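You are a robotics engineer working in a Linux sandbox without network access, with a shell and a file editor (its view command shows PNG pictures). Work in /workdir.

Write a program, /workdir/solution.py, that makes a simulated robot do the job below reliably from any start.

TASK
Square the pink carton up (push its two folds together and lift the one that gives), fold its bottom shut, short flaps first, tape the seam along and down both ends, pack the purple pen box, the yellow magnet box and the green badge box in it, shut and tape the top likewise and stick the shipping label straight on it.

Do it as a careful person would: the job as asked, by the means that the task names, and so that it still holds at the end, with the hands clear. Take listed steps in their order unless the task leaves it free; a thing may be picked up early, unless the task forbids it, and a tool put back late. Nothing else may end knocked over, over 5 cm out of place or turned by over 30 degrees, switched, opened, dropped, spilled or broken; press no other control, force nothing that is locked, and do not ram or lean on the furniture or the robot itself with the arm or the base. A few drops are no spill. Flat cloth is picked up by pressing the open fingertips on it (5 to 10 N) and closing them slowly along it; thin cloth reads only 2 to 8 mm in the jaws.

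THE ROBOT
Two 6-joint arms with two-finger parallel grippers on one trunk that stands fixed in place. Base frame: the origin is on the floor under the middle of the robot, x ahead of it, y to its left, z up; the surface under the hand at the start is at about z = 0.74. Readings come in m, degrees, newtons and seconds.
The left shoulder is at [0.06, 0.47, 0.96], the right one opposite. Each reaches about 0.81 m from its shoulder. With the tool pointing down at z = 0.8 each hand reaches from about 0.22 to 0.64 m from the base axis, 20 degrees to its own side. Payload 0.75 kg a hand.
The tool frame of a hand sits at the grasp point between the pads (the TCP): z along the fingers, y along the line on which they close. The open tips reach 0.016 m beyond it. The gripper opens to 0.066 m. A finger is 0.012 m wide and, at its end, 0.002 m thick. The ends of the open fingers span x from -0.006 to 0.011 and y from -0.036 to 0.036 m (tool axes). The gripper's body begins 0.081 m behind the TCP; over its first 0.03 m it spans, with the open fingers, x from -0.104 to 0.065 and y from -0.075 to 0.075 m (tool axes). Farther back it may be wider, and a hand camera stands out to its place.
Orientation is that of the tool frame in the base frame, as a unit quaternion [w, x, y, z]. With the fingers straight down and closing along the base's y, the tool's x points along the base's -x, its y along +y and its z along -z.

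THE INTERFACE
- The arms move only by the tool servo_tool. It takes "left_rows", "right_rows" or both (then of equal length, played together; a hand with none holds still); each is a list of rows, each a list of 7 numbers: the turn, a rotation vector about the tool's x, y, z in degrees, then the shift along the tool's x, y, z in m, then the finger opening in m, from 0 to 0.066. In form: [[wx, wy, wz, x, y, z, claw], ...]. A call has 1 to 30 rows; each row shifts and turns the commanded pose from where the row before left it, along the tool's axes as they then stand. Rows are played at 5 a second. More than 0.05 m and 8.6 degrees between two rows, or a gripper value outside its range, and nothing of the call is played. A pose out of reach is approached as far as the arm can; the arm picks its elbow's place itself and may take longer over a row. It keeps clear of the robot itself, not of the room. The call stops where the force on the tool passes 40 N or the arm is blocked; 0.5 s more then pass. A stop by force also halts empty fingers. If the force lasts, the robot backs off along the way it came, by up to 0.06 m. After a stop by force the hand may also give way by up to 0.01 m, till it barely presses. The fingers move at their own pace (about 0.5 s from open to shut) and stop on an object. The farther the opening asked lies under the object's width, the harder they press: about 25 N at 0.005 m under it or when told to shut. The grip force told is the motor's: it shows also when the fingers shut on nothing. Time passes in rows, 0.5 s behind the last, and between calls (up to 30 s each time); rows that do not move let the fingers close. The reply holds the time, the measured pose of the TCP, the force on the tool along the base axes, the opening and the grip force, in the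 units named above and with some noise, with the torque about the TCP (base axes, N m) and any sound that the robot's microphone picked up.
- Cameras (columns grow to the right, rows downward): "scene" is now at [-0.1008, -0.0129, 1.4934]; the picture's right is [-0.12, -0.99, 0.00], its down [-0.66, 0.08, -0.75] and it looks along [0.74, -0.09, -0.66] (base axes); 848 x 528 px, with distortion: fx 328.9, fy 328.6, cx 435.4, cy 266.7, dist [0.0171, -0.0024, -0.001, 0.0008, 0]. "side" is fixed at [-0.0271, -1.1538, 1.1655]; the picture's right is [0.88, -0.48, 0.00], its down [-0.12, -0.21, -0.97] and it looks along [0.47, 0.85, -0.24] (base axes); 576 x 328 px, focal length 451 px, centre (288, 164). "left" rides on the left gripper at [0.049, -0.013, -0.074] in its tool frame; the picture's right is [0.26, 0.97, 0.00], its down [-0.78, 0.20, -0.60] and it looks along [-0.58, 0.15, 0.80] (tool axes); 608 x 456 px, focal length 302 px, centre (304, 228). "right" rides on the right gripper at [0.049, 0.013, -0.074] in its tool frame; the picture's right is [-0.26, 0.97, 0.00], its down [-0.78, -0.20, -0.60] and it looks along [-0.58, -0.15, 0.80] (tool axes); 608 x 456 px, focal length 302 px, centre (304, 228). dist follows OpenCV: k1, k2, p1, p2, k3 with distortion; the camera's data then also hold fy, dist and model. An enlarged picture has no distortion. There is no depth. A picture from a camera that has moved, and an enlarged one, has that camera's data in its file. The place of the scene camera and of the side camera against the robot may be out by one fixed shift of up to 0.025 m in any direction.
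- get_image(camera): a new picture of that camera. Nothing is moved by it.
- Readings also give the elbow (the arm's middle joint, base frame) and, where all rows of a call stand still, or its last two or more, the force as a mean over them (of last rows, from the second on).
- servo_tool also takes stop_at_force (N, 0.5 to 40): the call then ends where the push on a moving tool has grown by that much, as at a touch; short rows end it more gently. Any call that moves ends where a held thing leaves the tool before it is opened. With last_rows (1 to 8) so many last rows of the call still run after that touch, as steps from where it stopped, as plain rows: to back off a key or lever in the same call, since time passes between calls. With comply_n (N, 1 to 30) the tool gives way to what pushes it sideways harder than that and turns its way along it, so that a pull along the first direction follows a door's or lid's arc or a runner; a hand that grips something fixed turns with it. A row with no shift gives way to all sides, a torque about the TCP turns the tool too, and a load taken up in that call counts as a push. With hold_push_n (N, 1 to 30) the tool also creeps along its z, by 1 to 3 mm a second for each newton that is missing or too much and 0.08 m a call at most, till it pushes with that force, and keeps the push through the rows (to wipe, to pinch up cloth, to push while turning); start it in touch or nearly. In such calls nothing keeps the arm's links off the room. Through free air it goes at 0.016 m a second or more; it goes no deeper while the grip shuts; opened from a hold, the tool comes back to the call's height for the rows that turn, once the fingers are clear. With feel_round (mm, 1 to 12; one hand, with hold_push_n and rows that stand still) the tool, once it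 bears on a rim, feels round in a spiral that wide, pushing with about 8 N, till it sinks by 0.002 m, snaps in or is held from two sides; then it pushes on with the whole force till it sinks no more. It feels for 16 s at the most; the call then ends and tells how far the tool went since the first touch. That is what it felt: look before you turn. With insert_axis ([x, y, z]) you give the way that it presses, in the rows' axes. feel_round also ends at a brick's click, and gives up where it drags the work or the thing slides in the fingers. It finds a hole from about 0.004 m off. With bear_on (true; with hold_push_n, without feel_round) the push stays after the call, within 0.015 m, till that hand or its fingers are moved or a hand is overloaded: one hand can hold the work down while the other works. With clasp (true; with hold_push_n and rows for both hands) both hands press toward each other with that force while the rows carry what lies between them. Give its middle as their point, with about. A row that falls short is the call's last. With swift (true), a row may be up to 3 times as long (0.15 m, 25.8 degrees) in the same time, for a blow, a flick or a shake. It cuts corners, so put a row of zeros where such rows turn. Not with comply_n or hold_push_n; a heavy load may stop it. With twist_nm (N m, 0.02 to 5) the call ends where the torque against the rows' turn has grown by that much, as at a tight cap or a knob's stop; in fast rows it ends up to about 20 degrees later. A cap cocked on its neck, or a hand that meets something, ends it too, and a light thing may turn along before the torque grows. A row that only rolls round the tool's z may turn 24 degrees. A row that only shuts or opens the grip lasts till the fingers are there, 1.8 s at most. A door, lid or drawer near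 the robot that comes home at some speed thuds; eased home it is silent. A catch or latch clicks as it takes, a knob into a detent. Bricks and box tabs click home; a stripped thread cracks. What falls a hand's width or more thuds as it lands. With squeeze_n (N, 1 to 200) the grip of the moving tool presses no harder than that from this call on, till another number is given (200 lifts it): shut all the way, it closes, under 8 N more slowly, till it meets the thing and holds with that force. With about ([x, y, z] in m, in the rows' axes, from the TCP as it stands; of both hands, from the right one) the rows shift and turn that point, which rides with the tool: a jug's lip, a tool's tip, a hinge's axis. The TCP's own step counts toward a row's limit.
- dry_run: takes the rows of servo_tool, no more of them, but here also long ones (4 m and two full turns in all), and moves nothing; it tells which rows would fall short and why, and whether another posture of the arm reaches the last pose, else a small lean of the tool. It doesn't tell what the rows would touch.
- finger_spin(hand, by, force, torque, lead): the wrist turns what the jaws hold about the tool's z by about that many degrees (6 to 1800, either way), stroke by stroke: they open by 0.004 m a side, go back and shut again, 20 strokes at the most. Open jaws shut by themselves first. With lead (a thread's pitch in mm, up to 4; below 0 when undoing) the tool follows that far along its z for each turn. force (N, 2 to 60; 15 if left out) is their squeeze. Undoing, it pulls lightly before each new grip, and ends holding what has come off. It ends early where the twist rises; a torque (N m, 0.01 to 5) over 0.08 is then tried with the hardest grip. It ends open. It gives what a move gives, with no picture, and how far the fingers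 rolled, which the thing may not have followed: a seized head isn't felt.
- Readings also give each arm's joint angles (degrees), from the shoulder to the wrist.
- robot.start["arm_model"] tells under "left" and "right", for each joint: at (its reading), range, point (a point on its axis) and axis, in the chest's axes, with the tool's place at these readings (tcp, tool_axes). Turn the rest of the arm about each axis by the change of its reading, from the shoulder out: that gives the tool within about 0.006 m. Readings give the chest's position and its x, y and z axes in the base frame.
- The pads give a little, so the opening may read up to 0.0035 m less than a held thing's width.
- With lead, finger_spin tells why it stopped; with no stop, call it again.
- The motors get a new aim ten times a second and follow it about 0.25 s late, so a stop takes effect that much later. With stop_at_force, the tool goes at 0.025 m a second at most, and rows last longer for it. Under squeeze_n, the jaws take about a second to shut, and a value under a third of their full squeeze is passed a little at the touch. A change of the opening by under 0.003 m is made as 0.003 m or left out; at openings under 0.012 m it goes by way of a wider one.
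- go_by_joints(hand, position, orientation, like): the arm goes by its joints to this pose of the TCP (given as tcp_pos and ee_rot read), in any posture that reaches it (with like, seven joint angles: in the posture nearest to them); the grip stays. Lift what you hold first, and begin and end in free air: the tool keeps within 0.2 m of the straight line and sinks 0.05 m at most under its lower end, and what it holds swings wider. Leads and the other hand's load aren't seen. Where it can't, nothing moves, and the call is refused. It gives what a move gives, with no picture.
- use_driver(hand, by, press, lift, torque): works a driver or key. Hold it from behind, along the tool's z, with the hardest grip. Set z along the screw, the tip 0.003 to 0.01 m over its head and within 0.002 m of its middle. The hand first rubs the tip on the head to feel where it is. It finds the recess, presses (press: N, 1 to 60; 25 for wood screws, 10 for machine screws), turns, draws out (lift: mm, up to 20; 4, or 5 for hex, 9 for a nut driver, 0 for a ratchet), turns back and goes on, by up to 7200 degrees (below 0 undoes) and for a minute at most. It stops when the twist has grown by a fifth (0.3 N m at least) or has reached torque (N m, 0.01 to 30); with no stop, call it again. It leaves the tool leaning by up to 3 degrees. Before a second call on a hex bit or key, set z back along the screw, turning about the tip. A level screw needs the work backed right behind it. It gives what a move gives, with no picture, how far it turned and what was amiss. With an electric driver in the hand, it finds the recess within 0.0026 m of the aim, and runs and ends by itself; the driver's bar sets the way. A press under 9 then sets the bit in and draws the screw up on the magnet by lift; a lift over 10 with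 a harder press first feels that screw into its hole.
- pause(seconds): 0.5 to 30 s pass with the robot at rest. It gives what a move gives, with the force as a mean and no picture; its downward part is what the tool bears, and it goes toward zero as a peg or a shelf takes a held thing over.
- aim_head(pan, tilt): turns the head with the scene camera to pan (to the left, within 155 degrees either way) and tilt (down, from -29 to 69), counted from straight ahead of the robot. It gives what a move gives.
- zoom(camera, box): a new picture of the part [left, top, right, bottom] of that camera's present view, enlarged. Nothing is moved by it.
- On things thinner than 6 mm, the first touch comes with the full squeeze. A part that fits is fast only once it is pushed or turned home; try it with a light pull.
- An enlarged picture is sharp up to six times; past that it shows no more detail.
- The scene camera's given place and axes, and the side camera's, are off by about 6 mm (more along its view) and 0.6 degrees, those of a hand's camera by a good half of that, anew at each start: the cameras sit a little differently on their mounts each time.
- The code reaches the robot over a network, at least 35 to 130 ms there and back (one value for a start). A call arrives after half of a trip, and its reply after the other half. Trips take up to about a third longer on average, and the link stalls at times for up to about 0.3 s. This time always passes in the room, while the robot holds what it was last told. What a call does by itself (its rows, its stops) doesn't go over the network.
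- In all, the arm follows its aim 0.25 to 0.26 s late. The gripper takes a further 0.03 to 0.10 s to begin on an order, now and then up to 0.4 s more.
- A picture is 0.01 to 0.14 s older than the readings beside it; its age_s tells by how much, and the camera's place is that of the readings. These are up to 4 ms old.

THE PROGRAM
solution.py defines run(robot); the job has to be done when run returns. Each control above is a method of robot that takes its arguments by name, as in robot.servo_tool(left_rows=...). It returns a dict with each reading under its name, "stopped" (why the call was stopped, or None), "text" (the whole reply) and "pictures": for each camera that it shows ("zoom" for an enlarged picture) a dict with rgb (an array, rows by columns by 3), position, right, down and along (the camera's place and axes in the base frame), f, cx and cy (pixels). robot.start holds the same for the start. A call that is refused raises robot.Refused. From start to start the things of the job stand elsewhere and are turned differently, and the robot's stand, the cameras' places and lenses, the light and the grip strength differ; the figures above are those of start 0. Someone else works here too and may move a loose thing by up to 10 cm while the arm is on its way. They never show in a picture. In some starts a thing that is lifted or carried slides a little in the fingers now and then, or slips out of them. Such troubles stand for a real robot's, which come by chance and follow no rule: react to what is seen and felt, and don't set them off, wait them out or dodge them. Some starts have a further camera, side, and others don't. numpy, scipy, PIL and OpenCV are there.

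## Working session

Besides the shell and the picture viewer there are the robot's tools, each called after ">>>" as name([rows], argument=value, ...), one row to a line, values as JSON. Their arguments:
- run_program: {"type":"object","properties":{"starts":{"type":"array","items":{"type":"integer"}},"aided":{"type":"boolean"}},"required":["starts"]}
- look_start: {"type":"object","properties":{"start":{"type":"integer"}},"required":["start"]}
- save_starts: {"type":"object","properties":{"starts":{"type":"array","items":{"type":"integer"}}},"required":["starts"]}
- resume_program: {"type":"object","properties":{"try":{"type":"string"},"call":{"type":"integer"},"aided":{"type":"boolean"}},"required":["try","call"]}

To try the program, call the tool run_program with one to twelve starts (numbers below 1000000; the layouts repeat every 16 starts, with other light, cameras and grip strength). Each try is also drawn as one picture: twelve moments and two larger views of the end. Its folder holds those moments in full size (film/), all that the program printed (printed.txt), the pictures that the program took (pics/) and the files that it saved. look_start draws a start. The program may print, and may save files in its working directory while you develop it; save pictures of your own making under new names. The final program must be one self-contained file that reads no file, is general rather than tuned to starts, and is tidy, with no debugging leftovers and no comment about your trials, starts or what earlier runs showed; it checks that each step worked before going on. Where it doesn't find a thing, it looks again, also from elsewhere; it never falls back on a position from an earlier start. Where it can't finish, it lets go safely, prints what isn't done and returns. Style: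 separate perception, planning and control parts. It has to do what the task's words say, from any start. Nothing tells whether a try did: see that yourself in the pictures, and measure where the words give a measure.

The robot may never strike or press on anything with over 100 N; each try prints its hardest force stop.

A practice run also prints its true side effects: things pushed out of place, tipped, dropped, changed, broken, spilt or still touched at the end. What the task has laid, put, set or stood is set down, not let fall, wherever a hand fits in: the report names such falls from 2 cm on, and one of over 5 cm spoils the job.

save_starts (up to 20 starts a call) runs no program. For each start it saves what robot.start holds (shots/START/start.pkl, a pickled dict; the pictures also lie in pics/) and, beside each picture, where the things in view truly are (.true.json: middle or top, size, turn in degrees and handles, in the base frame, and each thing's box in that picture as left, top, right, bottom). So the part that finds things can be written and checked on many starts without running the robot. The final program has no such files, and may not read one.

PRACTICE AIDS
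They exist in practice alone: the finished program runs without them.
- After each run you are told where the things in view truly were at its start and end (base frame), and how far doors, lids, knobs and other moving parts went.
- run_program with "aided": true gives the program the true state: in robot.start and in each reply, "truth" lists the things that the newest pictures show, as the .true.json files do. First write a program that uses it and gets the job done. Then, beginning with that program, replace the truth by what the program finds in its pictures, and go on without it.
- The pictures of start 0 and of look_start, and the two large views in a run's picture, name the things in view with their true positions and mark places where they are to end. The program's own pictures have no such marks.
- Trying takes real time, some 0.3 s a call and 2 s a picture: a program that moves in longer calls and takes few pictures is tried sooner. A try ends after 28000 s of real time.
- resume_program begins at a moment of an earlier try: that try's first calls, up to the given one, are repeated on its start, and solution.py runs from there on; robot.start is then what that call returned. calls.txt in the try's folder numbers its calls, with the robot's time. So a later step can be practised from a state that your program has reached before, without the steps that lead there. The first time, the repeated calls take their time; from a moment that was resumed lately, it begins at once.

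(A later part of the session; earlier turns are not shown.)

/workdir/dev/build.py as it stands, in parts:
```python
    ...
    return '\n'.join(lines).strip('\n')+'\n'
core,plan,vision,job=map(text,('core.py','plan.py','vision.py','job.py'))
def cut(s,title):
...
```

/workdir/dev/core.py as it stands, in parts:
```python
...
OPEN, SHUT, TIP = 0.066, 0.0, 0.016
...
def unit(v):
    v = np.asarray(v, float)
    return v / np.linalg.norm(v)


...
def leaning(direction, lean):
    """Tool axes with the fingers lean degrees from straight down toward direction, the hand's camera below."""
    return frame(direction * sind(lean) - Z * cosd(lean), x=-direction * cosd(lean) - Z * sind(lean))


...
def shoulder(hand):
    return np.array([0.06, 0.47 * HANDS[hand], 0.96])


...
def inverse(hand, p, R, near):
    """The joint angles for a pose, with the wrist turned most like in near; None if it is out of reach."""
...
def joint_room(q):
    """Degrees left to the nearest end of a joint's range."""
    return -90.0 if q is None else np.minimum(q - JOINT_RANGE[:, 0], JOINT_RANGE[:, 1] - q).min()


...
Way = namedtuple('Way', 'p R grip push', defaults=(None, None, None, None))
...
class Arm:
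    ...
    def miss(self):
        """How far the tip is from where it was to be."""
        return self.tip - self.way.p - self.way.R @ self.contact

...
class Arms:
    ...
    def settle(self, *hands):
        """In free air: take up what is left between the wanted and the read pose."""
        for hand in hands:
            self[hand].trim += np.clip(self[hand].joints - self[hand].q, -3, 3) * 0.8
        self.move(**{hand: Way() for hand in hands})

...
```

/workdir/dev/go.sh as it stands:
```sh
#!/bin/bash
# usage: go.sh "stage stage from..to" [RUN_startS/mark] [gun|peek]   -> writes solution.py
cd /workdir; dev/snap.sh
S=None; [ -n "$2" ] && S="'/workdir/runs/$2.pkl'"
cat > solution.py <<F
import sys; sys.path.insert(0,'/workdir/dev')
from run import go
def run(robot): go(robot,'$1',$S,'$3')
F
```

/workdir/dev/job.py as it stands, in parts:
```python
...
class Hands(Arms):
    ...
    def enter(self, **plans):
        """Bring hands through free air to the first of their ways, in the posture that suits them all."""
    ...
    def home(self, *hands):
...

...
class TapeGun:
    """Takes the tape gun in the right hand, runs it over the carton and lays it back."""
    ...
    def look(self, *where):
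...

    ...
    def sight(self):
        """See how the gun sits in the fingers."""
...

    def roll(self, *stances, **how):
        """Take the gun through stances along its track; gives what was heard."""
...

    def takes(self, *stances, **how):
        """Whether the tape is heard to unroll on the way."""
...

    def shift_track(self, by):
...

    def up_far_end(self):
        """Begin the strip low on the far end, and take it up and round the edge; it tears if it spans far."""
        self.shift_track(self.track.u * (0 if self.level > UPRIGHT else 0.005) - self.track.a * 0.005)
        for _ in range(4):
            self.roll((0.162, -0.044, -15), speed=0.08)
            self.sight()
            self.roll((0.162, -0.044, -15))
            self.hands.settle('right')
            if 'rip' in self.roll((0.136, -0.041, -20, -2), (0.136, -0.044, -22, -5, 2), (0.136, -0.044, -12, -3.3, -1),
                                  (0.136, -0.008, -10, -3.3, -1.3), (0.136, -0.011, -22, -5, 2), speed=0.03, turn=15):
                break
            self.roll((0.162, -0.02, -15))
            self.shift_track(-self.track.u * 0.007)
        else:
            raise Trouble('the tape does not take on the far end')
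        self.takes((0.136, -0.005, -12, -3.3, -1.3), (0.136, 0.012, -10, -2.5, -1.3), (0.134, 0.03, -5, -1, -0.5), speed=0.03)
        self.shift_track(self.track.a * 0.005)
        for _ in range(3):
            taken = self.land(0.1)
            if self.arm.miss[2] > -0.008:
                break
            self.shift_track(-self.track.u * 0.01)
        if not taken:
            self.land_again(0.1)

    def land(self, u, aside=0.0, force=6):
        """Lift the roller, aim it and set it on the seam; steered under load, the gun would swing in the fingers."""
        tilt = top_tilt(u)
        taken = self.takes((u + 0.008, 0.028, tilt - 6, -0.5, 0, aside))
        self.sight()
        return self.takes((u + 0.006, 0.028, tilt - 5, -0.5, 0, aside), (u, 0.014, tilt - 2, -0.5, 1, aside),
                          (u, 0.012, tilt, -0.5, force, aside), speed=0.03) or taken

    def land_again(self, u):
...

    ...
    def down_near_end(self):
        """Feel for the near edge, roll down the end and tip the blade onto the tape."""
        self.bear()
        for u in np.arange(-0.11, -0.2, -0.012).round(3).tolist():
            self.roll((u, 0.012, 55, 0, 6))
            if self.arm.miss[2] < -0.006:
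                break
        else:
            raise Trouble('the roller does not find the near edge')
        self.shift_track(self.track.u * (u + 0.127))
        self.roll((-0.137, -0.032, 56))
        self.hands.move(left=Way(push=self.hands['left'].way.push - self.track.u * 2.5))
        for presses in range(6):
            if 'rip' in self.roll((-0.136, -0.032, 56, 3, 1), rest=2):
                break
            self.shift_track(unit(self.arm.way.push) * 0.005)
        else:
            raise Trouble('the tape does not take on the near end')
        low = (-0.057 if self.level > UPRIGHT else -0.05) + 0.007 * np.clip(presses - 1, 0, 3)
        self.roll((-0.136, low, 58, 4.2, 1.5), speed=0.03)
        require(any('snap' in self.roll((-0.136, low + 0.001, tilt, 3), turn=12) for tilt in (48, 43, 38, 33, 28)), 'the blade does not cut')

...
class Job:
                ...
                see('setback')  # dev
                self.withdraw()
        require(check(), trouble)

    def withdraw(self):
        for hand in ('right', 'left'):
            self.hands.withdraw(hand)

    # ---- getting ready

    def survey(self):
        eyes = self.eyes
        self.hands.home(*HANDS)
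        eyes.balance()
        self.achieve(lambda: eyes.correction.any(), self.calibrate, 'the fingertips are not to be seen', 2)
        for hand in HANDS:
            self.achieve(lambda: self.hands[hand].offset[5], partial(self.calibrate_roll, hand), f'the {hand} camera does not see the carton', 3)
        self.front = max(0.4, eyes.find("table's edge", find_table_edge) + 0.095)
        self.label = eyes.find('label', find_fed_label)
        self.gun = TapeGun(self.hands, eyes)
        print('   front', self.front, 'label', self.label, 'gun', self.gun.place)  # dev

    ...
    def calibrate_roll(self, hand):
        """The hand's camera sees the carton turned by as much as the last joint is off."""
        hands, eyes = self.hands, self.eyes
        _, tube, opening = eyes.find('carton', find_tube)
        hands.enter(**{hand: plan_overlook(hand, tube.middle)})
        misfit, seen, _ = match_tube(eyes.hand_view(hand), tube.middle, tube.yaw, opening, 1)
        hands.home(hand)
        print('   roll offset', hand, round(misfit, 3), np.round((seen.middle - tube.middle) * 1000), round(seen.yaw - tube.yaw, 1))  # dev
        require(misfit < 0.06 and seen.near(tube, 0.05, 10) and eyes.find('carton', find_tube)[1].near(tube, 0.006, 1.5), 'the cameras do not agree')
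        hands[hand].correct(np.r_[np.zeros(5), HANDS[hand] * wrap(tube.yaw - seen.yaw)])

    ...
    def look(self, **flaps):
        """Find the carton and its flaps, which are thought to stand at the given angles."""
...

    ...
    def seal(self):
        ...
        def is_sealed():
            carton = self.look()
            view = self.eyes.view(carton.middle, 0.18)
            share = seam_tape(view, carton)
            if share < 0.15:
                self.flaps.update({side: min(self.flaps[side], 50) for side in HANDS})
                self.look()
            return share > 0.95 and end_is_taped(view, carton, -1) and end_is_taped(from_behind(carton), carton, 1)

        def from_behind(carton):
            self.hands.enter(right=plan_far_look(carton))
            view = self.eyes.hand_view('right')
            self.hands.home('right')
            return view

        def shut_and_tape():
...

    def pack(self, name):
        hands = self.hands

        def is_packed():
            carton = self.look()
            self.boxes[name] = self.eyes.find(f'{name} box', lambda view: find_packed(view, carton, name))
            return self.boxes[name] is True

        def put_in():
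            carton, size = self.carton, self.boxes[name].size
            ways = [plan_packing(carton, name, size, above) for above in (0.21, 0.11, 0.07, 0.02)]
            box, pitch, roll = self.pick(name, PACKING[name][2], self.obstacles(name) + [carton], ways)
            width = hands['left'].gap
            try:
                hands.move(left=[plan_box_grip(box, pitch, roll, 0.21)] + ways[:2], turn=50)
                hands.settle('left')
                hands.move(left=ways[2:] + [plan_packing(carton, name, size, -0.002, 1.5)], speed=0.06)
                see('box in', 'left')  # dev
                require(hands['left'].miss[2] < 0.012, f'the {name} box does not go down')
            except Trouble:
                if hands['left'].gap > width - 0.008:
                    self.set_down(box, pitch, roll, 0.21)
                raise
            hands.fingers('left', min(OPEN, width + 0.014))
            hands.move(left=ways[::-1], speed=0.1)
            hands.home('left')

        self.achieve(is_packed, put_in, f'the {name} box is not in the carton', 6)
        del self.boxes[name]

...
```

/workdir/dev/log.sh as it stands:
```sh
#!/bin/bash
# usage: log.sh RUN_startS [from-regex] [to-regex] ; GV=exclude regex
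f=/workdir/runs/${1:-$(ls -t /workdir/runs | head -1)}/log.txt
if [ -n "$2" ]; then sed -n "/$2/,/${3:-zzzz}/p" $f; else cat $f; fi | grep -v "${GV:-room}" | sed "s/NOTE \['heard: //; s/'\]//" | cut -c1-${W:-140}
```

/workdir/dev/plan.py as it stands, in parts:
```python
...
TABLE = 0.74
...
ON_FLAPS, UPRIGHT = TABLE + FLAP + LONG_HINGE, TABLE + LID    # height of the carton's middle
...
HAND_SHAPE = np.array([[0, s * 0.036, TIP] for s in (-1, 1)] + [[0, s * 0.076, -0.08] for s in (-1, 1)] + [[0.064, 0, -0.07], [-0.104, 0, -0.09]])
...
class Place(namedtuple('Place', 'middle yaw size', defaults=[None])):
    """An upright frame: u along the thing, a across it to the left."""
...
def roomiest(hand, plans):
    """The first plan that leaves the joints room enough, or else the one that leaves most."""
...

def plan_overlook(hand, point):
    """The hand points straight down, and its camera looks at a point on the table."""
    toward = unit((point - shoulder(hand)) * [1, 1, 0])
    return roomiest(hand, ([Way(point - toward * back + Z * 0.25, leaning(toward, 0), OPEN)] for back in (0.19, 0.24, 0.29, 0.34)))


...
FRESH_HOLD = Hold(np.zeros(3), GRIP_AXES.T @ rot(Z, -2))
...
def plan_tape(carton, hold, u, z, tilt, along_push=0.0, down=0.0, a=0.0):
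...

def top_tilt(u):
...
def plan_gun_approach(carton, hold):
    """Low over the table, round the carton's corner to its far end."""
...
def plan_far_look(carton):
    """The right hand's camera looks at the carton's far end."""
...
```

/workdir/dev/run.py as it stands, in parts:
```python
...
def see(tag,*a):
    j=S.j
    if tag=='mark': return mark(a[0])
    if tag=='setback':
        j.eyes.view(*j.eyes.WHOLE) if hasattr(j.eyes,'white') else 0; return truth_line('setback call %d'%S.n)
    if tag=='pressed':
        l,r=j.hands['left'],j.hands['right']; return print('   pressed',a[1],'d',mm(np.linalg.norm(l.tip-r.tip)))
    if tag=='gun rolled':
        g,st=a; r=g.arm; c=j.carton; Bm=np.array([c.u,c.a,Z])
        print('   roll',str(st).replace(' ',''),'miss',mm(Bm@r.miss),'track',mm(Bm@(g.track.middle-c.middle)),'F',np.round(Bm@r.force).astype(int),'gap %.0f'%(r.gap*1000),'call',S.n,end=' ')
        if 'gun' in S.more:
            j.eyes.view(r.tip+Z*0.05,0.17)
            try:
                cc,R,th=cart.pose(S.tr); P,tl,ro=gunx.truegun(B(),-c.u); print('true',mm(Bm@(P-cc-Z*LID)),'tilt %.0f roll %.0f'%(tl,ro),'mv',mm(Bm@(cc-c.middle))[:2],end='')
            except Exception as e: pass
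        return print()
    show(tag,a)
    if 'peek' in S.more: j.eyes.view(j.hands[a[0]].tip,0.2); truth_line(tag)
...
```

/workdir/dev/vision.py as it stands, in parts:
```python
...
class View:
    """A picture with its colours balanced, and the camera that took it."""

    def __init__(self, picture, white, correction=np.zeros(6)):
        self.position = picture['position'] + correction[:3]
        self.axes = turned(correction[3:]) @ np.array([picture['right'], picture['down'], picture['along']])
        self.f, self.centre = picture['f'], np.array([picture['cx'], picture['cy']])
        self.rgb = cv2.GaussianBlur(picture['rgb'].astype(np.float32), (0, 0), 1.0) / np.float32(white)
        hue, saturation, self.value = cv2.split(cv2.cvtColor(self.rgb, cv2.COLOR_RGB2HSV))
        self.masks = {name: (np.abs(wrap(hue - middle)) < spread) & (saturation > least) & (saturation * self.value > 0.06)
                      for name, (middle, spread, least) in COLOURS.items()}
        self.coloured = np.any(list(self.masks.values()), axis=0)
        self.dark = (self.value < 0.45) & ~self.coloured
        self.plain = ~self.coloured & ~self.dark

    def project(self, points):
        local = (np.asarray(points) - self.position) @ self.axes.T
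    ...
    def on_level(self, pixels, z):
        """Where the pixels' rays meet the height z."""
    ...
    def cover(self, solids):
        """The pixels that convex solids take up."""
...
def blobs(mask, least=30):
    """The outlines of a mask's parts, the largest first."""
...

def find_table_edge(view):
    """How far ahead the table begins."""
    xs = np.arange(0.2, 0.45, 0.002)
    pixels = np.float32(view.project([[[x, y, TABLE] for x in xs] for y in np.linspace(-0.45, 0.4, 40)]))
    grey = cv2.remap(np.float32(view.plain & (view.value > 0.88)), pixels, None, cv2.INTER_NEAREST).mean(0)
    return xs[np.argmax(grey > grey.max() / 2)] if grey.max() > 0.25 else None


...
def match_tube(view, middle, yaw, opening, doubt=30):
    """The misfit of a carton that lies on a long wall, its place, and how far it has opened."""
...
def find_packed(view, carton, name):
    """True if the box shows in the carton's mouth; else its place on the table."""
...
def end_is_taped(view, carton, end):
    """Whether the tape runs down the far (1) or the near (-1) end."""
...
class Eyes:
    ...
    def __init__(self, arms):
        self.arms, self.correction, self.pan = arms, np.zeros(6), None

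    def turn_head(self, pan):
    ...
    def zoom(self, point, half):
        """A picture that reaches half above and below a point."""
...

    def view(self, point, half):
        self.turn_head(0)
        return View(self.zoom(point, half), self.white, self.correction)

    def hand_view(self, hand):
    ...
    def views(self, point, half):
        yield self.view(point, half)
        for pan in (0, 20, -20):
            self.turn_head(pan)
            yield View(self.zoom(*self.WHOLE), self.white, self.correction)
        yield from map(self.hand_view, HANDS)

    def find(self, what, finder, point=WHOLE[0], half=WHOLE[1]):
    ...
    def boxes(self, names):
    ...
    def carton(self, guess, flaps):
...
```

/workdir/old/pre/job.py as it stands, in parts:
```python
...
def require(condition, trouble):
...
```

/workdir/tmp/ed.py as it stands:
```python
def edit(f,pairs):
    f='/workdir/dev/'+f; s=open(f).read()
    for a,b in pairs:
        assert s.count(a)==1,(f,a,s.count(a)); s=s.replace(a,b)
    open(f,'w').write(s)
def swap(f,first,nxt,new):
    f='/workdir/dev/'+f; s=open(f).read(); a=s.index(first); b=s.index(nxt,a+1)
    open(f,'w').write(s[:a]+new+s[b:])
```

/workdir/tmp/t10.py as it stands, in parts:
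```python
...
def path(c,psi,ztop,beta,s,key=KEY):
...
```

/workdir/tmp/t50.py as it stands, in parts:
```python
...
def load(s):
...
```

View /workdir/tmp/s.png

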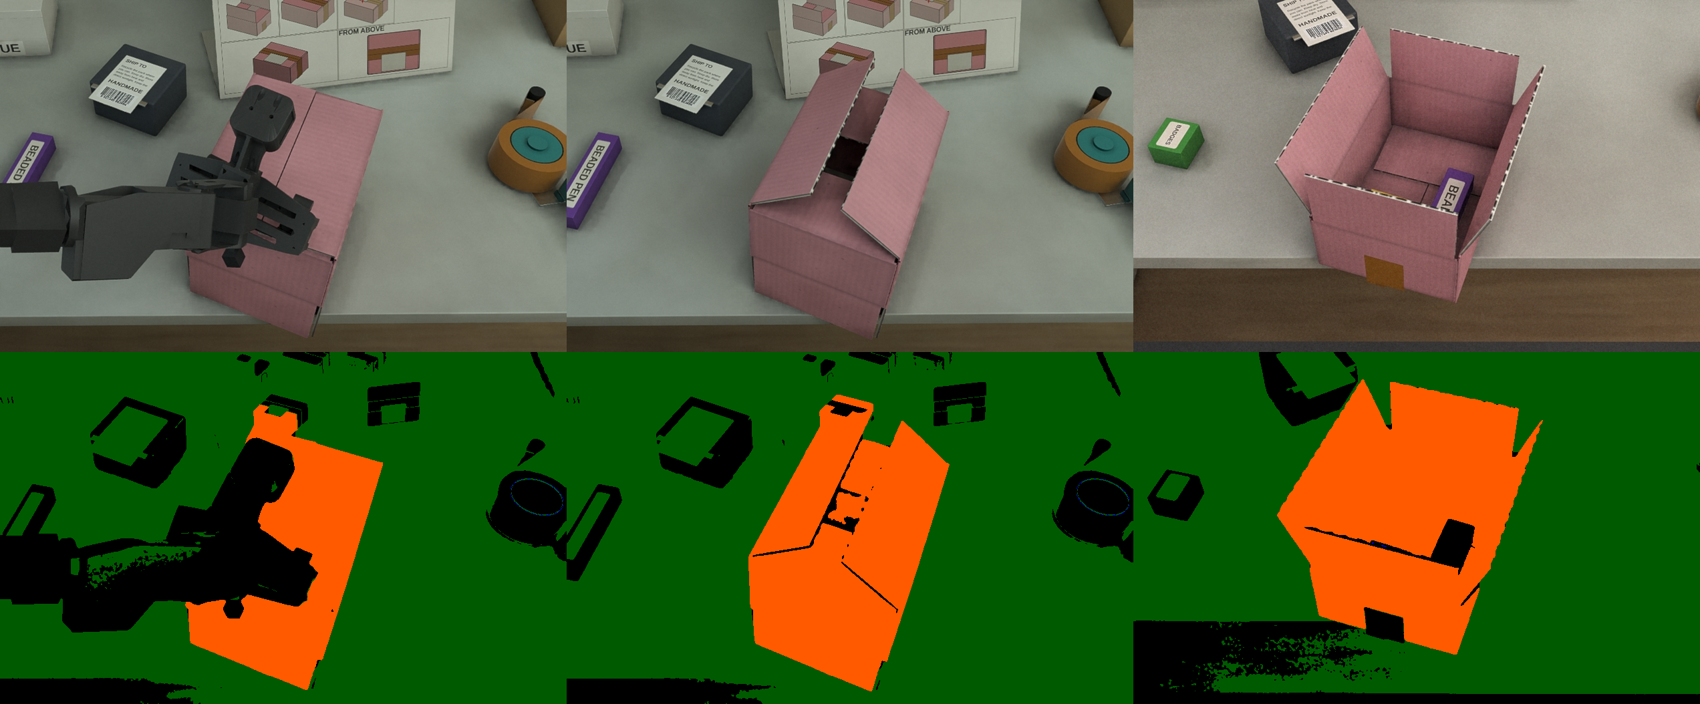

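```bash
cd /workdir; cat > tmp/t94.py <<'E'
import sys; sys.path.insert(0,'/workdir/dev')
from job import *
for H in (ON_FLAPS,UPRIGHT):
  for front,yaw in ((0.385,-23),(0.40,-17),(0.40,-29),(0.425,-23)):
    goal=Place(np.array([front,-0.105,H]),yaw); r=[]
    for z,tilt in ((-.032,56),(-.032,62),(-.032,68),(-.032,74),(-.05,58),(-.05,62),(-.05,66),(-.05,72)):
        w=plan_gun_approach(goal,FRESH_HOLD)+[plan_tape(goal,FRESH_HOLD,u,.012,top_tilt(u)) for u in (.1,.03,-.05,-.12)]+[plan_tape(goal,FRESH_HOLD,-0.136,z,tilt,4.2,1.8)]
        q=inverse('right',w[0].p,w[0].R,np.array(TapeGun.POSTURE))
        for x in w: q=inverse('right',x.p,x.R,q) if q is not None else None
        r.append((round(joint_room(q)),round(((w[-1].p+HAND_SHAPE@w[-1].R.T)[:,2].min()-.83)*1000)))
    print(H,front,yaw,r,np.round(q))
E
python3 tmp/t94.py; W=130 GV='room\|gun misfit' dev/log.sh 115_start42 "MARK long4" "MARK work5" | sed 's/0000000*[0-9]//g; s/\(\.[0-9]\)[0-9]\{6,\}/\1/g' | tail -n +22 | head -50; python3 - <<'E'
import pickle
for r in ('115_start42','115_start47','113_start37','113_start39','115_start46'):
    import sys; sys.path.insert(0,'/workdir/dev')
    j=pickle.load(open(f'/workdir/runs/{r}/long.pkl','rb'))['job']; print(r,[k for k in j.hands['left'].reading if 'finger' in k])
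    break
E
```

```text
0.8765 0.385 -23 [(47, 138), (47, 119), (47, 100), (44, 80), (46, 114), (46, 101), (45, 88), (42, 68)] [ 97.  18. 130.  32. -63. -94.]
0.8765 0.4 -17 [(40, 138), (40, 119), (40, 100), (40, 80), (39, 114), (39, 101), (39, 88), (39, 68)] [ 93.  14. 139.  20. -64. -87.]
0.8765 0.4 -29 [(54, 138), (51, 119), (49, 100), (46, 80), (50, 114), (49, 101), (47, 88), (45, 68)] [ 94.  22. 122.  37. -60. -98.]
0.8765 0.425 -23 [(47, 138), (47, 119), (47, 100), (46, 80), (46, 114), (47, 101), (47, 88), (44, 68)] [ 89.  18. 131.  23. -61. -90.]
0.7935 0.385 -23 [(38, 55), (36, 36), (34, 17), (32, -3), (34, 31), (33, 18), (32, 5), (30, -15)] [ 97.  34. 128.  29. -75. -86.]
0.7935 0.4 -17 [(36, 55), (33, 36), (30, 17), (28, -3), (31, 31), (30, 18), (28, 5), (25, -15)] [ 93.  32. 137.  18. -80. -81.]
0.7935 0.4 -29 [(41, 55), (39, 36), (37, 17), (35, -3), (38, 31), (37, 18), (36, 5), (33, -15)] [ 94.  37. 120.  33. -71. -90.]
0.7935 0.425 -23 [(40, 55), (37, 36), (35, 17), (33, -3), (36, 31), (34, 18), (33, 5), (31, -15)] [ 89.  34. 129.  21. -74. -84.]
   roll (0.136,-0.011,-22,-5,2) miss [-14   7  -1] track [-21  -5   0] F [ 1 -2 -4] gap 26 call 425 
   NOTE rip
   roll (0.134,0.03,-5,-1,-0.5) miss [-5  5  1] track [-21  -5   0] F [ 3  3 -4] gap 22 call 426 
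   roll (0.108,0.028,9.9,-0.5,0,0.0) miss [-3  5  3] track [-21   0   0] F [ 2  3 -2] gap 22 call 427 
   held [1. 1.] 0.26
   NOTE rip
   roll (0.1,0.012,15.9,-0.5,6,0.0) miss [ 1  7 17] track [-21   0   0] F [0 2 9] gap 22 call 429 
   bear ('right',) -12
   bear ('right',) -4
   bear ('right',) 0
   NOTE rip
   roll (0.065,0.012,21.2,0,6) miss [ 4 -3  0] track [-20   0  16] F [2 2 2] gap 22 call 432 
   bear ('right',) 0
   NOTE rip
   roll (0.03,0.012,26.8,0,6) miss [ 1 -2 -1] track [-20   0  16] F [2 3 1] gap 22 call 433 
   bear ('right',) 1
   NOTE rip
   roll (-0.01,0.012,34.2,0,6) miss [ 1 -3 -1] track [-20   0  16] F [1 3 0] gap 22 call 436 
   bear ('right',) 1
   NOTE rip
   roll (-0.05,0.012,43.3,0,6) miss [-2 -1 -1] track [-20   0  16] F [ 1 -1  1] gap 22 call 437 
   bear ('right',) 1
   NOTE rip, rip
   roll (-0.09,0.012,54.0,0,6) miss [-3  1 -2] track [-20   0  16] F [ 2 -2  0] gap 22 call 438 
   bear ('right',) 2
   bear ('right',) 1
   NOTE rip
   roll (-0.11,0.012,55,0,6) miss [-1 -1 -1] track [-20   0  14] F [ 2 -2  1] gap 22 call 440 
   roll (-0.122,0.012,55,0,6) miss [ -9  -5 -13] track [-20   0  14] F [ 1 -2 -4] gap 22 call 441 
   roll (-0.137,-0.032,56) miss [-9  4  4] track [-15   0  14] F [ 0  1 -4] gap 22 call 442 
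   roll (-0.136,-0.032,56,3,1) miss [0 4 4] track [-15   0  14] F [-2  0 -3] gap 24 call 444 
   roll (-0.136,-0.032,56,3,1) miss [4 3 3] track [-10   0  13] F [-2  1 -3] gap 25 call 445 
   roll (-0.136,-0.032,56,3,1) miss [2 3 3] track [-5  0 11] F [-4  1 -4] gap 25 call 446 
   roll (-0.136,-0.032,56,3,1) miss [2 4 1] track [ 0  0 10] F [-4  2 -4] gap 26 call 447 
   roll (-0.136,-0.032,56,3,1) miss [0 3 1] track [4 0 8] F [-5  2 -5] gap 26 call 448 
   roll (-0.136,-0.032,56,3,1) miss [-1  4  1] track [9 0 6] F [-5  3 -5] gap 26 call 449 
   NOTE snap
   gun laid      R [ 437 -537  749] miss [2 0 0] F [2 0 2] gap 21.7 call 457
Setback: the tape does not take on the near end
     true setback call 461 [ 381 -115  876] hd -24 e [0. 0. 1.] th 88 bb:90 fb:90 lb:92 rb:97
   call 464   carton [0.024] [ 382. -112.] [-24.  88.  96.  92.  85.  84.]
     true  [ 381 -115  876] hd -24 e [0. 0. 1.] th 88 bb:90 fb:90 lb:92 rb:97
   tape aaaaaaaaaaaaaaaaaaaaaaaaaaaaaaaaaaaaaaaaaaaaaaaaaaaaaaaa
   tape 66
   tape 
   call 467   carton [0.023] [ 382. -112.] [-24.  88.  97.  93.  85.  84.]
     true  [ 381 -115  876] hd -24 e [0. 0. 1.] th 88 bb:90 fb:90 lb:92 rb:97
MARK work5 call 467 t 846
115_start42 ['left_finger_gap', 'left_finger_force', 'right_finger_gap', 'right_finger_force']
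```

```bash
cd /workdir; cat > tmp/t95.py <<'E'
import sys,pickle,glob; sys.path.insert(0,'/workdir/dev')
from vision import *
np.set_printoptions(precision=3,suppress=True,linewidth=200)
d=pickle.load(open('runs/115_start43/v217.pkl','rb')); v=View(d['pic'],d['white'],d['cam']); k=d['pic']['rgb'].shape[1]/567
print(v.on_level(np.array([[218,97],[452,72]])*k,TABLE))
for r in sorted(glob.glob('runs/11[35]_start*')):
    f=sorted(glob.glob(r+'/v*.pkl'))[0]; d=pickle.load(open(f,'rb')); v=View(d['pic'],d['white'],d['cam'])
    P=[v.on_level(o,TABLE) for o in blobs(v.masks['pink'],10)]
    print(r,f[-8:],len(P),'carton x %.2f..%.2f'%(P[0][:,0].min(),P[0][:,0].max()),'others: min x',np.sort([p[:,0].min() for p in P[1:]])[:4],'y',np.round([np.vstack(P[1:])[:,1].min(),np.vstack(P[1:])[:,1].max()],2))
E
python3 tmp/t95.py; grep -n "card\|poster\|tissue" dev/geo.py
```

```text
[[ 0.697 -0.029  0.74 ]
 [ 0.759 -0.451  0.74 ]]
runs/113_start37 v046.pkl 16 carton x 0.25..0.59 others: min x [0.781 0.783 0.787 0.814] y [-0.41  0.07]
runs/113_start38 v046.pkl 12 carton x 0.27..0.73 others: min x [0.806 0.813 0.83  0.856] y [-0.28  0.07]
runs/113_start39 v046.pkl 17 carton x 0.26..0.61 others: min x [0.776 0.785 0.808 0.833] y [-0.55 -0.07]
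runs/115_start42 v046.pkl 20 carton x 0.34..0.62 others: min x [0.745 0.747 0.756 0.782] y [-0.6  -0.09]
runs/115_start43 v046.pkl 14 carton x 0.30..0.62 others: min x [0.734 0.758 0.764 0.768] y [-0.42 -0.06]
runs/115_start44 v046.pkl 12 carton x 0.34..0.62 others: min x [0.877 0.883 0.891 0.918] y [-0.22  0.14]
runs/115_start45 v046.pkl 13 carton x 0.34..0.62 others: min x [0.81  0.812 0.814 0.839] y [-0.36 -0.  ]
runs/115_start46 v046.pkl 16 carton x 0.37..0.66 others: min x [0.735 0.748 0.755 0.765] y [-0.55 -0.06]
runs/115_start47 v046.pkl 14 carton x 0.34..0.62 others: min x [0.808 0.809 0.81  0.838] y [-0.4  -0.04]
56:    o={'table':Box([0.62,-0.1,0.69],I3,[0.7,1.6,0.1]),'card':Box([0.871,-0.289,0.873],rot(Z,-8)@rot(Y,27),[0.005,0.42,0.3])}
```

```bash
cd /workdir; cat > tmp/e3.py <<'E'
import sys; sys.path.insert(0,'/workdir/tmp')
from ed import *
edit('vision.py',[
("def __init__(self, picture, white, correction=np.zeros(6)):","def __init__(self, picture, white, correction=np.zeros(6), decoys=()):"),
("""        self.plain = ~self.coloured & ~self.dark
""","""        self.plain = ~self.coloured & ~self.dark
        self.masks['pink'] &= self.cover(decoys) == 0
"""),
("""def find_table_edge(view):""","""def find_decoys(view):
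    \"\"\"Generous outlines of whatever is pink behind the work, like drawings of the carton.\"\"\"
    outlines = [view.on_level(outline, TABLE) for outline in blobs(view.masks['pink'], 10)]
    return [1.3 * points - 0.3 * points.mean(0) for points in outlines if points[:, 0].min() > 0.68]


def find_table_edge(view):"""),
("self.arms, self.correction, self.pan = arms, np.zeros(6), None","self.arms, self.correction, self.decoys, self.pan = arms, np.zeros(6), [], None"),
("""    def view(self, point, half):
        self.turn_head(0)
        return View(self.zoom(point, half), self.white, self.correction)
""","""    def view(self, point, half, pan=0):
        self.turn_head(pan)
        return View(self.zoom(point, half), self.white, self.correction, self.decoys)
"""),
("""        for pan in (0, 20, -20):
            self.turn_head(pan)
            yield View(self.zoom(*self.WHOLE), self.white, self.correction)
""","""        yield from (self.view(*self.WHOLE, pan) for pan in (0, 20, -20))
"""),
])
edit('plan.py',[
("""def plan_overlook(hand, point):
    \"\"\"The hand points straight down, and its camera looks at a point on the table.\"\"\"
    toward = unit((point - shoulder(hand)) * [1, 1, 0])
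    return roomiest(hand, ([Way(point - toward * back + Z * 0.25, leaning(toward, 0), OPEN)] for back in (0.19, 0.24, 0.29, 0.34)))
""","""def plan_overlook(hand, point, nearest):
    \"\"\"The hand points straight down from short of a point, which its camera sees.\"\"\"
    toward = unit((point - shoulder(hand)) * [1, 1, 0])
    return roomiest(hand, ([Way(np.r_[point[:2], TABLE + 0.255] - toward * (nearest + more), leaning(toward, 0), OPEN)]
                           for more in (0, 0.03, 0.06, 0.1, 0.15)))
"""),
])
edit('job.py',[
("""        self.front = max(0.4,""","""        eyes.decoys = find_decoys(eyes.view(*eyes.WHOLE))
        self.front = max(0.4,"""),
("""        hands.enter(**{hand: plan_overlook(hand, tube.middle)})
        misfit, seen, _ = match_tube(eyes.hand_view(hand), tube.middle, tube.yaw, opening, 1)
        hands.home(hand)
""","""        misfit, seen, _ = match_tube(self.hand_look(hand, plan_overlook(hand, tube.middle, 0.19)), tube.middle, tube.yaw, opening, 1)
"""),
("""    # ---- getting ready
""","""    def hand_look(self, hand, plan):
        self.hands.enter(**{hand: plan})
        view = self.eyes.hand_view(hand)
        self.hands.home(hand)
        return view

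    # ---- getting ready
"""),
("""            return share > 0.95 and end_is_taped(view, carton, -1) and end_is_taped(from_behind(carton), carton, 1)

        def from_behind(carton):
            self.hands.enter(right=plan_far_look(carton))
            view = self.eyes.hand_view('right')
            self.hands.home('right')
            return view
""","""            return (share > 0.95 and end_is_taped(view, carton, -1)
                    and end_is_taped(self.hand_look('right', plan_far_look(carton)), carton, 1))
"""),
("""            carton = self.look()
            self.boxes[name] = self.eyes.find(f'{name} box', lambda view: find_packed(view, carton, name))
            return self.boxes[name] is True
""","""            finder = partial(find_packed, carton=self.look(), name=name)
            self.boxes[name] = (finder(eyes.view(*eyes.WHOLE)) or finder(self.hand_look('right', plan_overlook('right', self.carton.middle, 0.08)))
                                or eyes.find(f'{name} box', finder))
            return self.boxes[name] is True
"""),
("""    def pack(self, name):
        hands = self.hands
""","""    def pack(self, name):
        hands, eyes = self.hands, self.eyes
"""),
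])
swap('job.py',"    def up_far_end(self):","    def land(self",'''    def press_far_end(self, z):
        """Whether the tape takes. Leaning back and bearing down spares the grip, which the wall would pry open."""
        for u in (0.136, 0.131, 0.126, 0.121):
            heard = self.roll((u + 0.006, z + 0.004, -31), (u, z, -32, -4.6, 2.2), speed=0.03, turn=20)
            if heard.rfind('rip') > heard.rfind('snap'):
                return True
        return False

    def up_far_end(self):
        """Begin the strip low on the far end, and take it up and round the edge; it tears if it spans far."""
        self.shift_track(self.track.u * (0 if self.level > UPRIGHT else 0.005) - self.track.a * 0.005)
        self.roll((0.162, -0.042, -15), speed=0.08)
        self.sight()
        self.roll((0.156, -0.042, -30))
        self.hands.settle('right')
        require(self.press_far_end(-0.046), 'the tape does not take on the far end')
        self.takes((0.142, -0.04, -31))
        self.press_far_end(-0.018)
        self.takes((0.138, -0.012, -24, -1), (0.136, -0.005, -12, -2.5, -1), (0.136, 0.012, -10, -2.5, -1.3), (0.134, 0.03, -5, -1, -0.5), speed=0.03)
        self.shift_track(self.track.a * 0.005)
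        for _ in range(3):
            taken = self.land(0.102)
            if self.arm.miss[2] > -0.008:
                break
            self.shift_track(-self.track.u * 0.01)
        if not taken:
            self.land_again(0.102)

''')
edit('job.py',[
("self.roll((-0.137, -0.032, 56))","steep, low = (66, -0.057) if self.level > UPRIGHT else (61, -0.05)\n        self.roll((-0.137, -0.032, steep))"),
("self.roll((-0.136, -0.032, 56, 3, 1), rest=2)","self.roll((-0.136, -0.032, steep + 1, 3.3, 1.4), rest=2)"),
("low = (-0.057 if self.level > UPRIGHT else -0.05) + 0.007 * np.clip(presses - 1, 0, 3)","low += 0.006 * np.clip(presses - 1, 0, 3)"),
("self.roll((-0.136, low, 58, 4.2, 1.5), speed=0.03)","self.roll((-0.136, low, steep, 4.2, 1.6), speed=0.03)"),
])
edit('run.py',[("'gap %.0f'%(r.gap*1000),'call'","'gap %.0f'%(r.gap*1000),'%.0fN'%r.reading['right_finger_force'],'call'")])
E
python3 tmp/e3.py; dev/go.sh ".." "" gun
```

```text
(no output)
```

>>> run_program(starts=[42,43,44], aided=true)

```text
start 42: the program ran to its end; ended at 856 s after 513 calls; force stops 0; side effects: none; picture: runs/116_start42/film.png
truly, at the start (base frame, m): pink carton middle [0.475, -0.117, 0.742], turned -93.0 degrees; purple pen box middle [0.463, 0.152, 0.755], turned -2.0 degrees; pink carton inside top [0.431, -0.114, 0.828], turned -93.0 degrees; yellow magnet box middle [0.415, 0.081, 0.756], turned -1.0 degrees; green badge box middle [0.445, 0.248, 0.758], turned -98.0 degrees; shipping label middle [0.624, 0.174, 0.815], turned -111.0 degrees; pink carton left bottom flap middle [0.387, -0.077, 0.749], turned to 0.0 degrees (shut 90.0, open 0.0); pink carton front bottom flap middle [0.382, -0.112, 0.742], turned to 0.0 degrees (shut 90.0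, open 0.0); pink carton back bottom flap middle [0.373, -0.282, 0.752], turned to 0.0 degrees (shut 90.0, open 0.0); pink carton left wall middle [0.477, -0.082, 0.749], turned to 2.0 degrees (shut 90.0, open 0.0); pink carton right bottom flap middle [0.375, -0.317, 0.745], turned to -0.0 degrees (shut 90.0, open 0.0); pink carton back wall middle [0.467, -0.286, 0.752], turned to 178.0 degrees (shut 90.0, open 0.0); pink carton right wall middle [0.465, -0.322, 0.745], turned to 2.0 degrees (shut 90.0, open 0.0); pink carton left top flap middle [0.567, -0.086, 0.749], turned to 0.0 degrees (shut 90.0, open 0.0); pink carton front top flap middle [0.569, -0.121, 0.742], turned to 0.0 degrees (shut 90.0, open 0.0); pink carton back top flap middle [0.561, -0.291, 0.752], turned to 0.0 degrees (shut 90.0, open 0.0)
truly, at the end (base frame, m): pink carton middle [0.356, -0.19, 0.876], turned -24.0 degrees; purple pen box middle [0.46, 0.345, 0.755], turned -18.0 degrees; pink carton inside top [0.391, -0.111, 0.921], turned -24.0 degrees; yellow magnet box middle [0.499, 0.422, 0.756], turned -15.0 degrees; green badge box middle [0.448, 0.297, 0.758], turned -97.0 degrees; shipping label middle [0.624, 0.174, 0.815], turned -111.0 degrees; pink carton front bottom flap middle [0.37, -0.158, 0.953], turned to 53.4 degrees (shut 90.0, open 0.0); teal tape gun middle [0.493, -0.512, 0.769], turned 9.0 degrees; pink carton right bottom flap middle [0.466, -0.143, 0.918], turned to 96.9 degrees (shut 90.0, open 0.0); pink carton right wall middle [0.505, -0.161, 0.876], turned to 88.2 degrees (shut 90.0, open 0.0); pink carton front top flap middle [0.356, -0.19, 0.783], turned to 0.4 degrees (shut 90.0, open 0.0); pink carton left bottom flap middle [0.321, -0.081, 0.922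], turned to 91.4 degrees (shut 90.0, open 0.0); pink carton back bottom flap middle [0.417, -0.065, 0.953], turned to 53.5 degrees (shut 90.0, open 0.0)
truly, parts that move: pink carton left bottom flap turns from 90 (shut) to 0 (open) degrees: 0 at the start, 0 to 149.8 on the way, 91.4 at the end; pink carton front bottom flap turns from 90 (shut) to 0 (open) degrees: 0 at the start, -36.9 to 90.3 on the way, 53.4 at the end; pink carton back bottom flap turns from 90 (shut) to 0 (open) degrees: 0 at the start, -41.2 to 90.4 on the way, 53.5 at the end; pink carton left wall turns from 90 (shut) to 0 (open) degrees: 2 at the start, 2 to 135 on the way, 87.7 at the end; pink carton right bottom flap turns from 90 (shut) to 0 (open) degrees: -0 at the start, -0 to 158.9 on the way, 96.9 at the end; pink carton back wall turns from 90 (shut) to 0 (open) degrees: 178 at the start, 45 to 178 on the way, 91.8 at the end; pink carton right wall turns from 90 (shut) to 0 (open) degrees: 2 at the start, 2 to 135 on the way, 88.2 at the end; pink carton left top flap turns from 90 (shut) to 0 (open) degrees: 0 at the start, 0 to 0 on the way, -0 at the end
Setback: the purple box has moved
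Setback: the tape does not take on the far end
Setback: the tape does not take on the far end
Setback: the tape does not take on the far end
Setback: the tape does not take on the far end
Setback: the tape does not take on the far end
TROUBLE seal the seam is not taped
MARK long5 call 471 t 788

start 43: the program ran to its end; ended at 879 s after 501 calls; force stops 0; side effects: none; picture: runs/116_start43/film.png
truly, at the start (base frame, m): pink carton middle [0.461, -0.084, 0.742], turned -97.0 degrees; purple pen box middle [0.489, 0.245, 0.755], turned -160.0 degrees; pink carton inside top [0.417, -0.079, 0.828], turned -97.0 degrees; yellow magnet box middle [0.353, 0.112, 0.756], turned 101.0 degrees; green badge box middle [0.497, 0.152, 0.758], turned 174.0 degrees; shipping label middle [0.648, 0.115, 0.815], turned -118.0 degrees; pink carton front bottom flap middle [0.368, -0.073, 0.742], turned to 0.0 degrees (shut 90.0, open 0.0); pink carton back bottom flap middle [0.347, -0.241, 0.752], turned to 0.0 degrees (shut 90.0, open 0.0); pink carton left bottom flap middle [0.376, -0.038, 0.749], turned to 0.0 degrees (shut 90.0, open 0.0); pink carton right bottom flap middle [0.346, -0.277, 0.745], turned to -0.0 degrees (shut 90.0, open 0.0); pink carton back wall middle [0.44, -0.253, 0.752], turned to 178.0 degrees (shut 90.0, open 0.0); pink carton left wall middle [0.466, -0.05, 0.749], turned to 2.0 degrees (shut 90.0, open 0.0); pink carton front top flap middle [0.554, -0.096, 0.742], turned to 0.0 degrees (shut 90.0, open 0.0); pink carton left top flap middle [0.555, -0.061, 0.749], turned to 0.0 degrees (shut 90.0, open 0.0); pink carton back top flap middle [0.533, -0.265, 0.752], turned to 0.0 degrees (shut 90.0, open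 0.0); label feeder middle [0.671, 0.103, 0.777], turned -118.0 degrees
truly, at the end (base frame, m): pink carton middle [0.351, -0.177, 0.876], turned -25.0 degrees; purple pen box middle [0.503, 0.272, 0.755], turned 165.0 degrees; pink carton inside top [0.388, -0.099, 0.921], turned -25.0 degrees; yellow magnet box middle [0.383, 0.397, 0.756], turned 166.0 degrees; green badge box middle [0.501, 0.372, 0.758], turned 165.0 degrees; shipping label middle [0.648, 0.115, 0.815], turned -118.0 degrees; pink carton front bottom flap middle [0.366, -0.146, 0.953], turned to 53.4 degrees (shut 90.0, open 0.0); teal tape gun middle [0.488, -0.516, 0.769], turned 11.0 degrees; pink carton right bottom flap middle [0.463, -0.133, 0.918], turned to 96.7 degrees (shut 90.0, open 0.0); pink carton right wall middle [0.501, -0.152, 0.876], turned to 88.3 degrees (shut 90.0, open 0.0); pink carton front top flap middle [0.351, -0.178, 0.783], turned to -0.7 degrees (shut 90.0, open 0.0); pink carton left bottom flap middle [0.319, -0.067, 0.922], turned to 91.5 degrees (shut 90.0, open 0.0); pink carton back bottom flap middle [0.415, -0.054, 0.953], turned to 53.5 degrees (shut 90.0, open 0.0)
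truly, parts that move: pink carton front bottom flap turns from 90 (shut) to 0 (open) degrees: 0 at the start, -38.8 to 90.4 on the way, 53.4 at the end; pink carton back bottom flap turns from 90 (shut) to 0 (open) degrees: 0 at the start, -43 to 90.4 on the way, 53.5 at the end; pink carton left bottom flap turns from 90 (shut) to 0 (open) degrees: 0 at the start, 0 to 150.1 on the way, 91.5 at the end; pink carton right bottom flap turns from 90 (shut) to 0 (open) degrees: -0 at the start, -0 to 158.7 on the way, 96.7 at the end; pink carton back wall turns from 90 (shut) to 0 (open) degrees: 178 at the start, 45 to 178 on the way, 91.7 at the end; pink carton left wall turns from 90 (shut) to 0 (open) degrees: 2 at the start, 2 to 135 on the way, 88.2 at the end; pink carton front top flap turns from 90 (shut) to 0 (open) degrees: 0 at the start, -6.3 to 1.3 on the way, -0.7 at the end; pink carton left top flap turns from 90 (shut) to 0 (open) degrees: 0 at the start, 0 to 0 on the way, 0 at the end
Setback: stopped in row 16 (right hand): the held thing left the tool; the commanded pose is now the measured one
Setback: the tape does not take on the far end
Setback: the tape does not take on the far end
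Setback: the tape does not take on the far end
Setback: the tape does not take on the far end
TROUBLE seal the seam is not taped
MARK long5 call 459 t 808

start 44: the program ran to its end; ended at 799 s after 476 calls; force stops 0; side effects: none; picture: runs/116_start44/film.png
truly, at the start (base frame, m): purple pen box middle [0.539, 0.237, 0.755], turned -154.0 degrees; pink carton inside top [0.43, -0.06, 0.828], turned -92.0 degrees; yellow magnet box middle [0.369, 0.138, 0.756], turned -79.0 degrees; green badge box middle [0.468, 0.104, 0.758], turned -174.0 degrees; shipping label middle [0.707, 0.169, 0.815], turned -59.0 degrees; pink carton front bottom flap middle [0.381, -0.059, 0.742], turned to 0.0 degrees (shut 90.0, open 0.0); pink carton left bottom flap middle [0.386, -0.024, 0.749], turned to 0.0 degrees (shut 90.0, open 0.0); pink carton back bottom flap middle [0.377, -0.229, 0.752], turned to 0.0 degrees (shut 90.0, open 0.0); pink carton left wall middle [0.476, -0.026, 0.749], turned to 2.0 degrees (shut 90.0, open 0.0); pink carton back wall middle [0.471, -0.231, 0.752], turned to 178.0 degrees (shut 90.0, open 0.0); pink carton left top flap middle [0.566, -0.029, 0.749], turned to 0.0 degrees (shut 90.0, open 0.0); pink carton front top flap middle [0.569, -0.064, 0.742], turned to 0.0 degrees (shut 90.0, open 0.0); pink carton back top flap middle [0.564, -0.234, 0.752], turned to 0.0 degrees (shut 90.0, open 0.0)
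truly, at the end (base frame, m): pink carton middle [0.371, -0.214, 0.876], turned -47.0 degrees; purple pen box middle [0.502, 0.269, 0.755], turned 165.0 degrees; pink carton inside top [0.434, -0.155, 0.921], turned -47.0 degrees; yellow magnet box middle [0.419, 0.397, 0.756], turned -14.0 degrees; green badge box middle [0.502, 0.346, 0.758], turned 165.0 degrees; shipping label middle [0.707, 0.169, 0.815], turned -59.0 degrees; pink carton front bottom flap middle [0.396, -0.19, 0.953], turned to 53.4 degrees (shut 90.0, open 0.0); pink carton right bottom flap middle [0.491, -0.213, 0.919], turned to 95.9 degrees (shut 90.0, open 0.0); pink carton right wall middle [0.52, -0.245, 0.876], turned to 88.0 degrees (shut 90.0, open 0.0); teal tape gun middle [0.542, -0.457, 0.769], turned 15.0 degrees; pink carton back bottom flap middle [0.475, -0.123, 0.953], turned to 53.5 degrees (shut 90.0, open 0.0); pink carton front top flap middle [0.372, -0.214, 0.783], turned to 1.6 degrees (shut 90.0, open 0.0); pink carton left bottom flap middle [0.381, -0.1, 0.924], turned to 88.8 degrees (shut 90.0, open 0.0); pink carton right top flap middle [0.519, -0.245, 0.787], turned to 0.1 degrees (shut 90.0, open 0.0)
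truly, parts that move: pink carton front bottom flap turns from 90 (shut) to 0 (open) degrees: 0 at the start, -41.4 to 90.3 on the way, 53.4 at the end; pink carton left bottom flap turns from 90 (shut) to 0 (open) degrees: 0 at the start, 0 to 144.2 on the way, 88.8 at the end; pink carton back bottom flap turns from 90 (shut) to 0 (open) degrees: 0 at the start, -43.7 to 90.4 on the way, 53.5 at the end; pink carton left wall turns from 90 (shut) to 0 (open) degrees: 2 at the start, 2 to 135 on the way, 88.2 at the end; pink carton back wall turns from 90 (shut) to 0 (open) degrees: 178 at the start, 45 to 178 on the way, 92 at the end; pink carton left top flap turns from 90 (shut) to 0 (open) degrees: 0 at the start, 0 to 0 on the way, -0 at the end; pink carton front top flap turns from 90 (shut) to 0 (open) degrees: 0 at the start, -3.3 to 4.1 on the way, 1.6 at the end; pink carton back top flap turns from 90 (shut) to 0 (open) degrees: 0 at the start, -0.3 to 5.6 on the way, 0.9 at the end
Setback: the tape does not take on the far end
Setback: the left arm does not reach its work
Setback: the left arm does not reach its work
Setback: the left arm does not reach its work
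Setback: the left arm does not reach its work
Setback: the carton cannot be drawn into place
TROUBLE seal the seam is not taped
MARK long4 call 410 t 715
```

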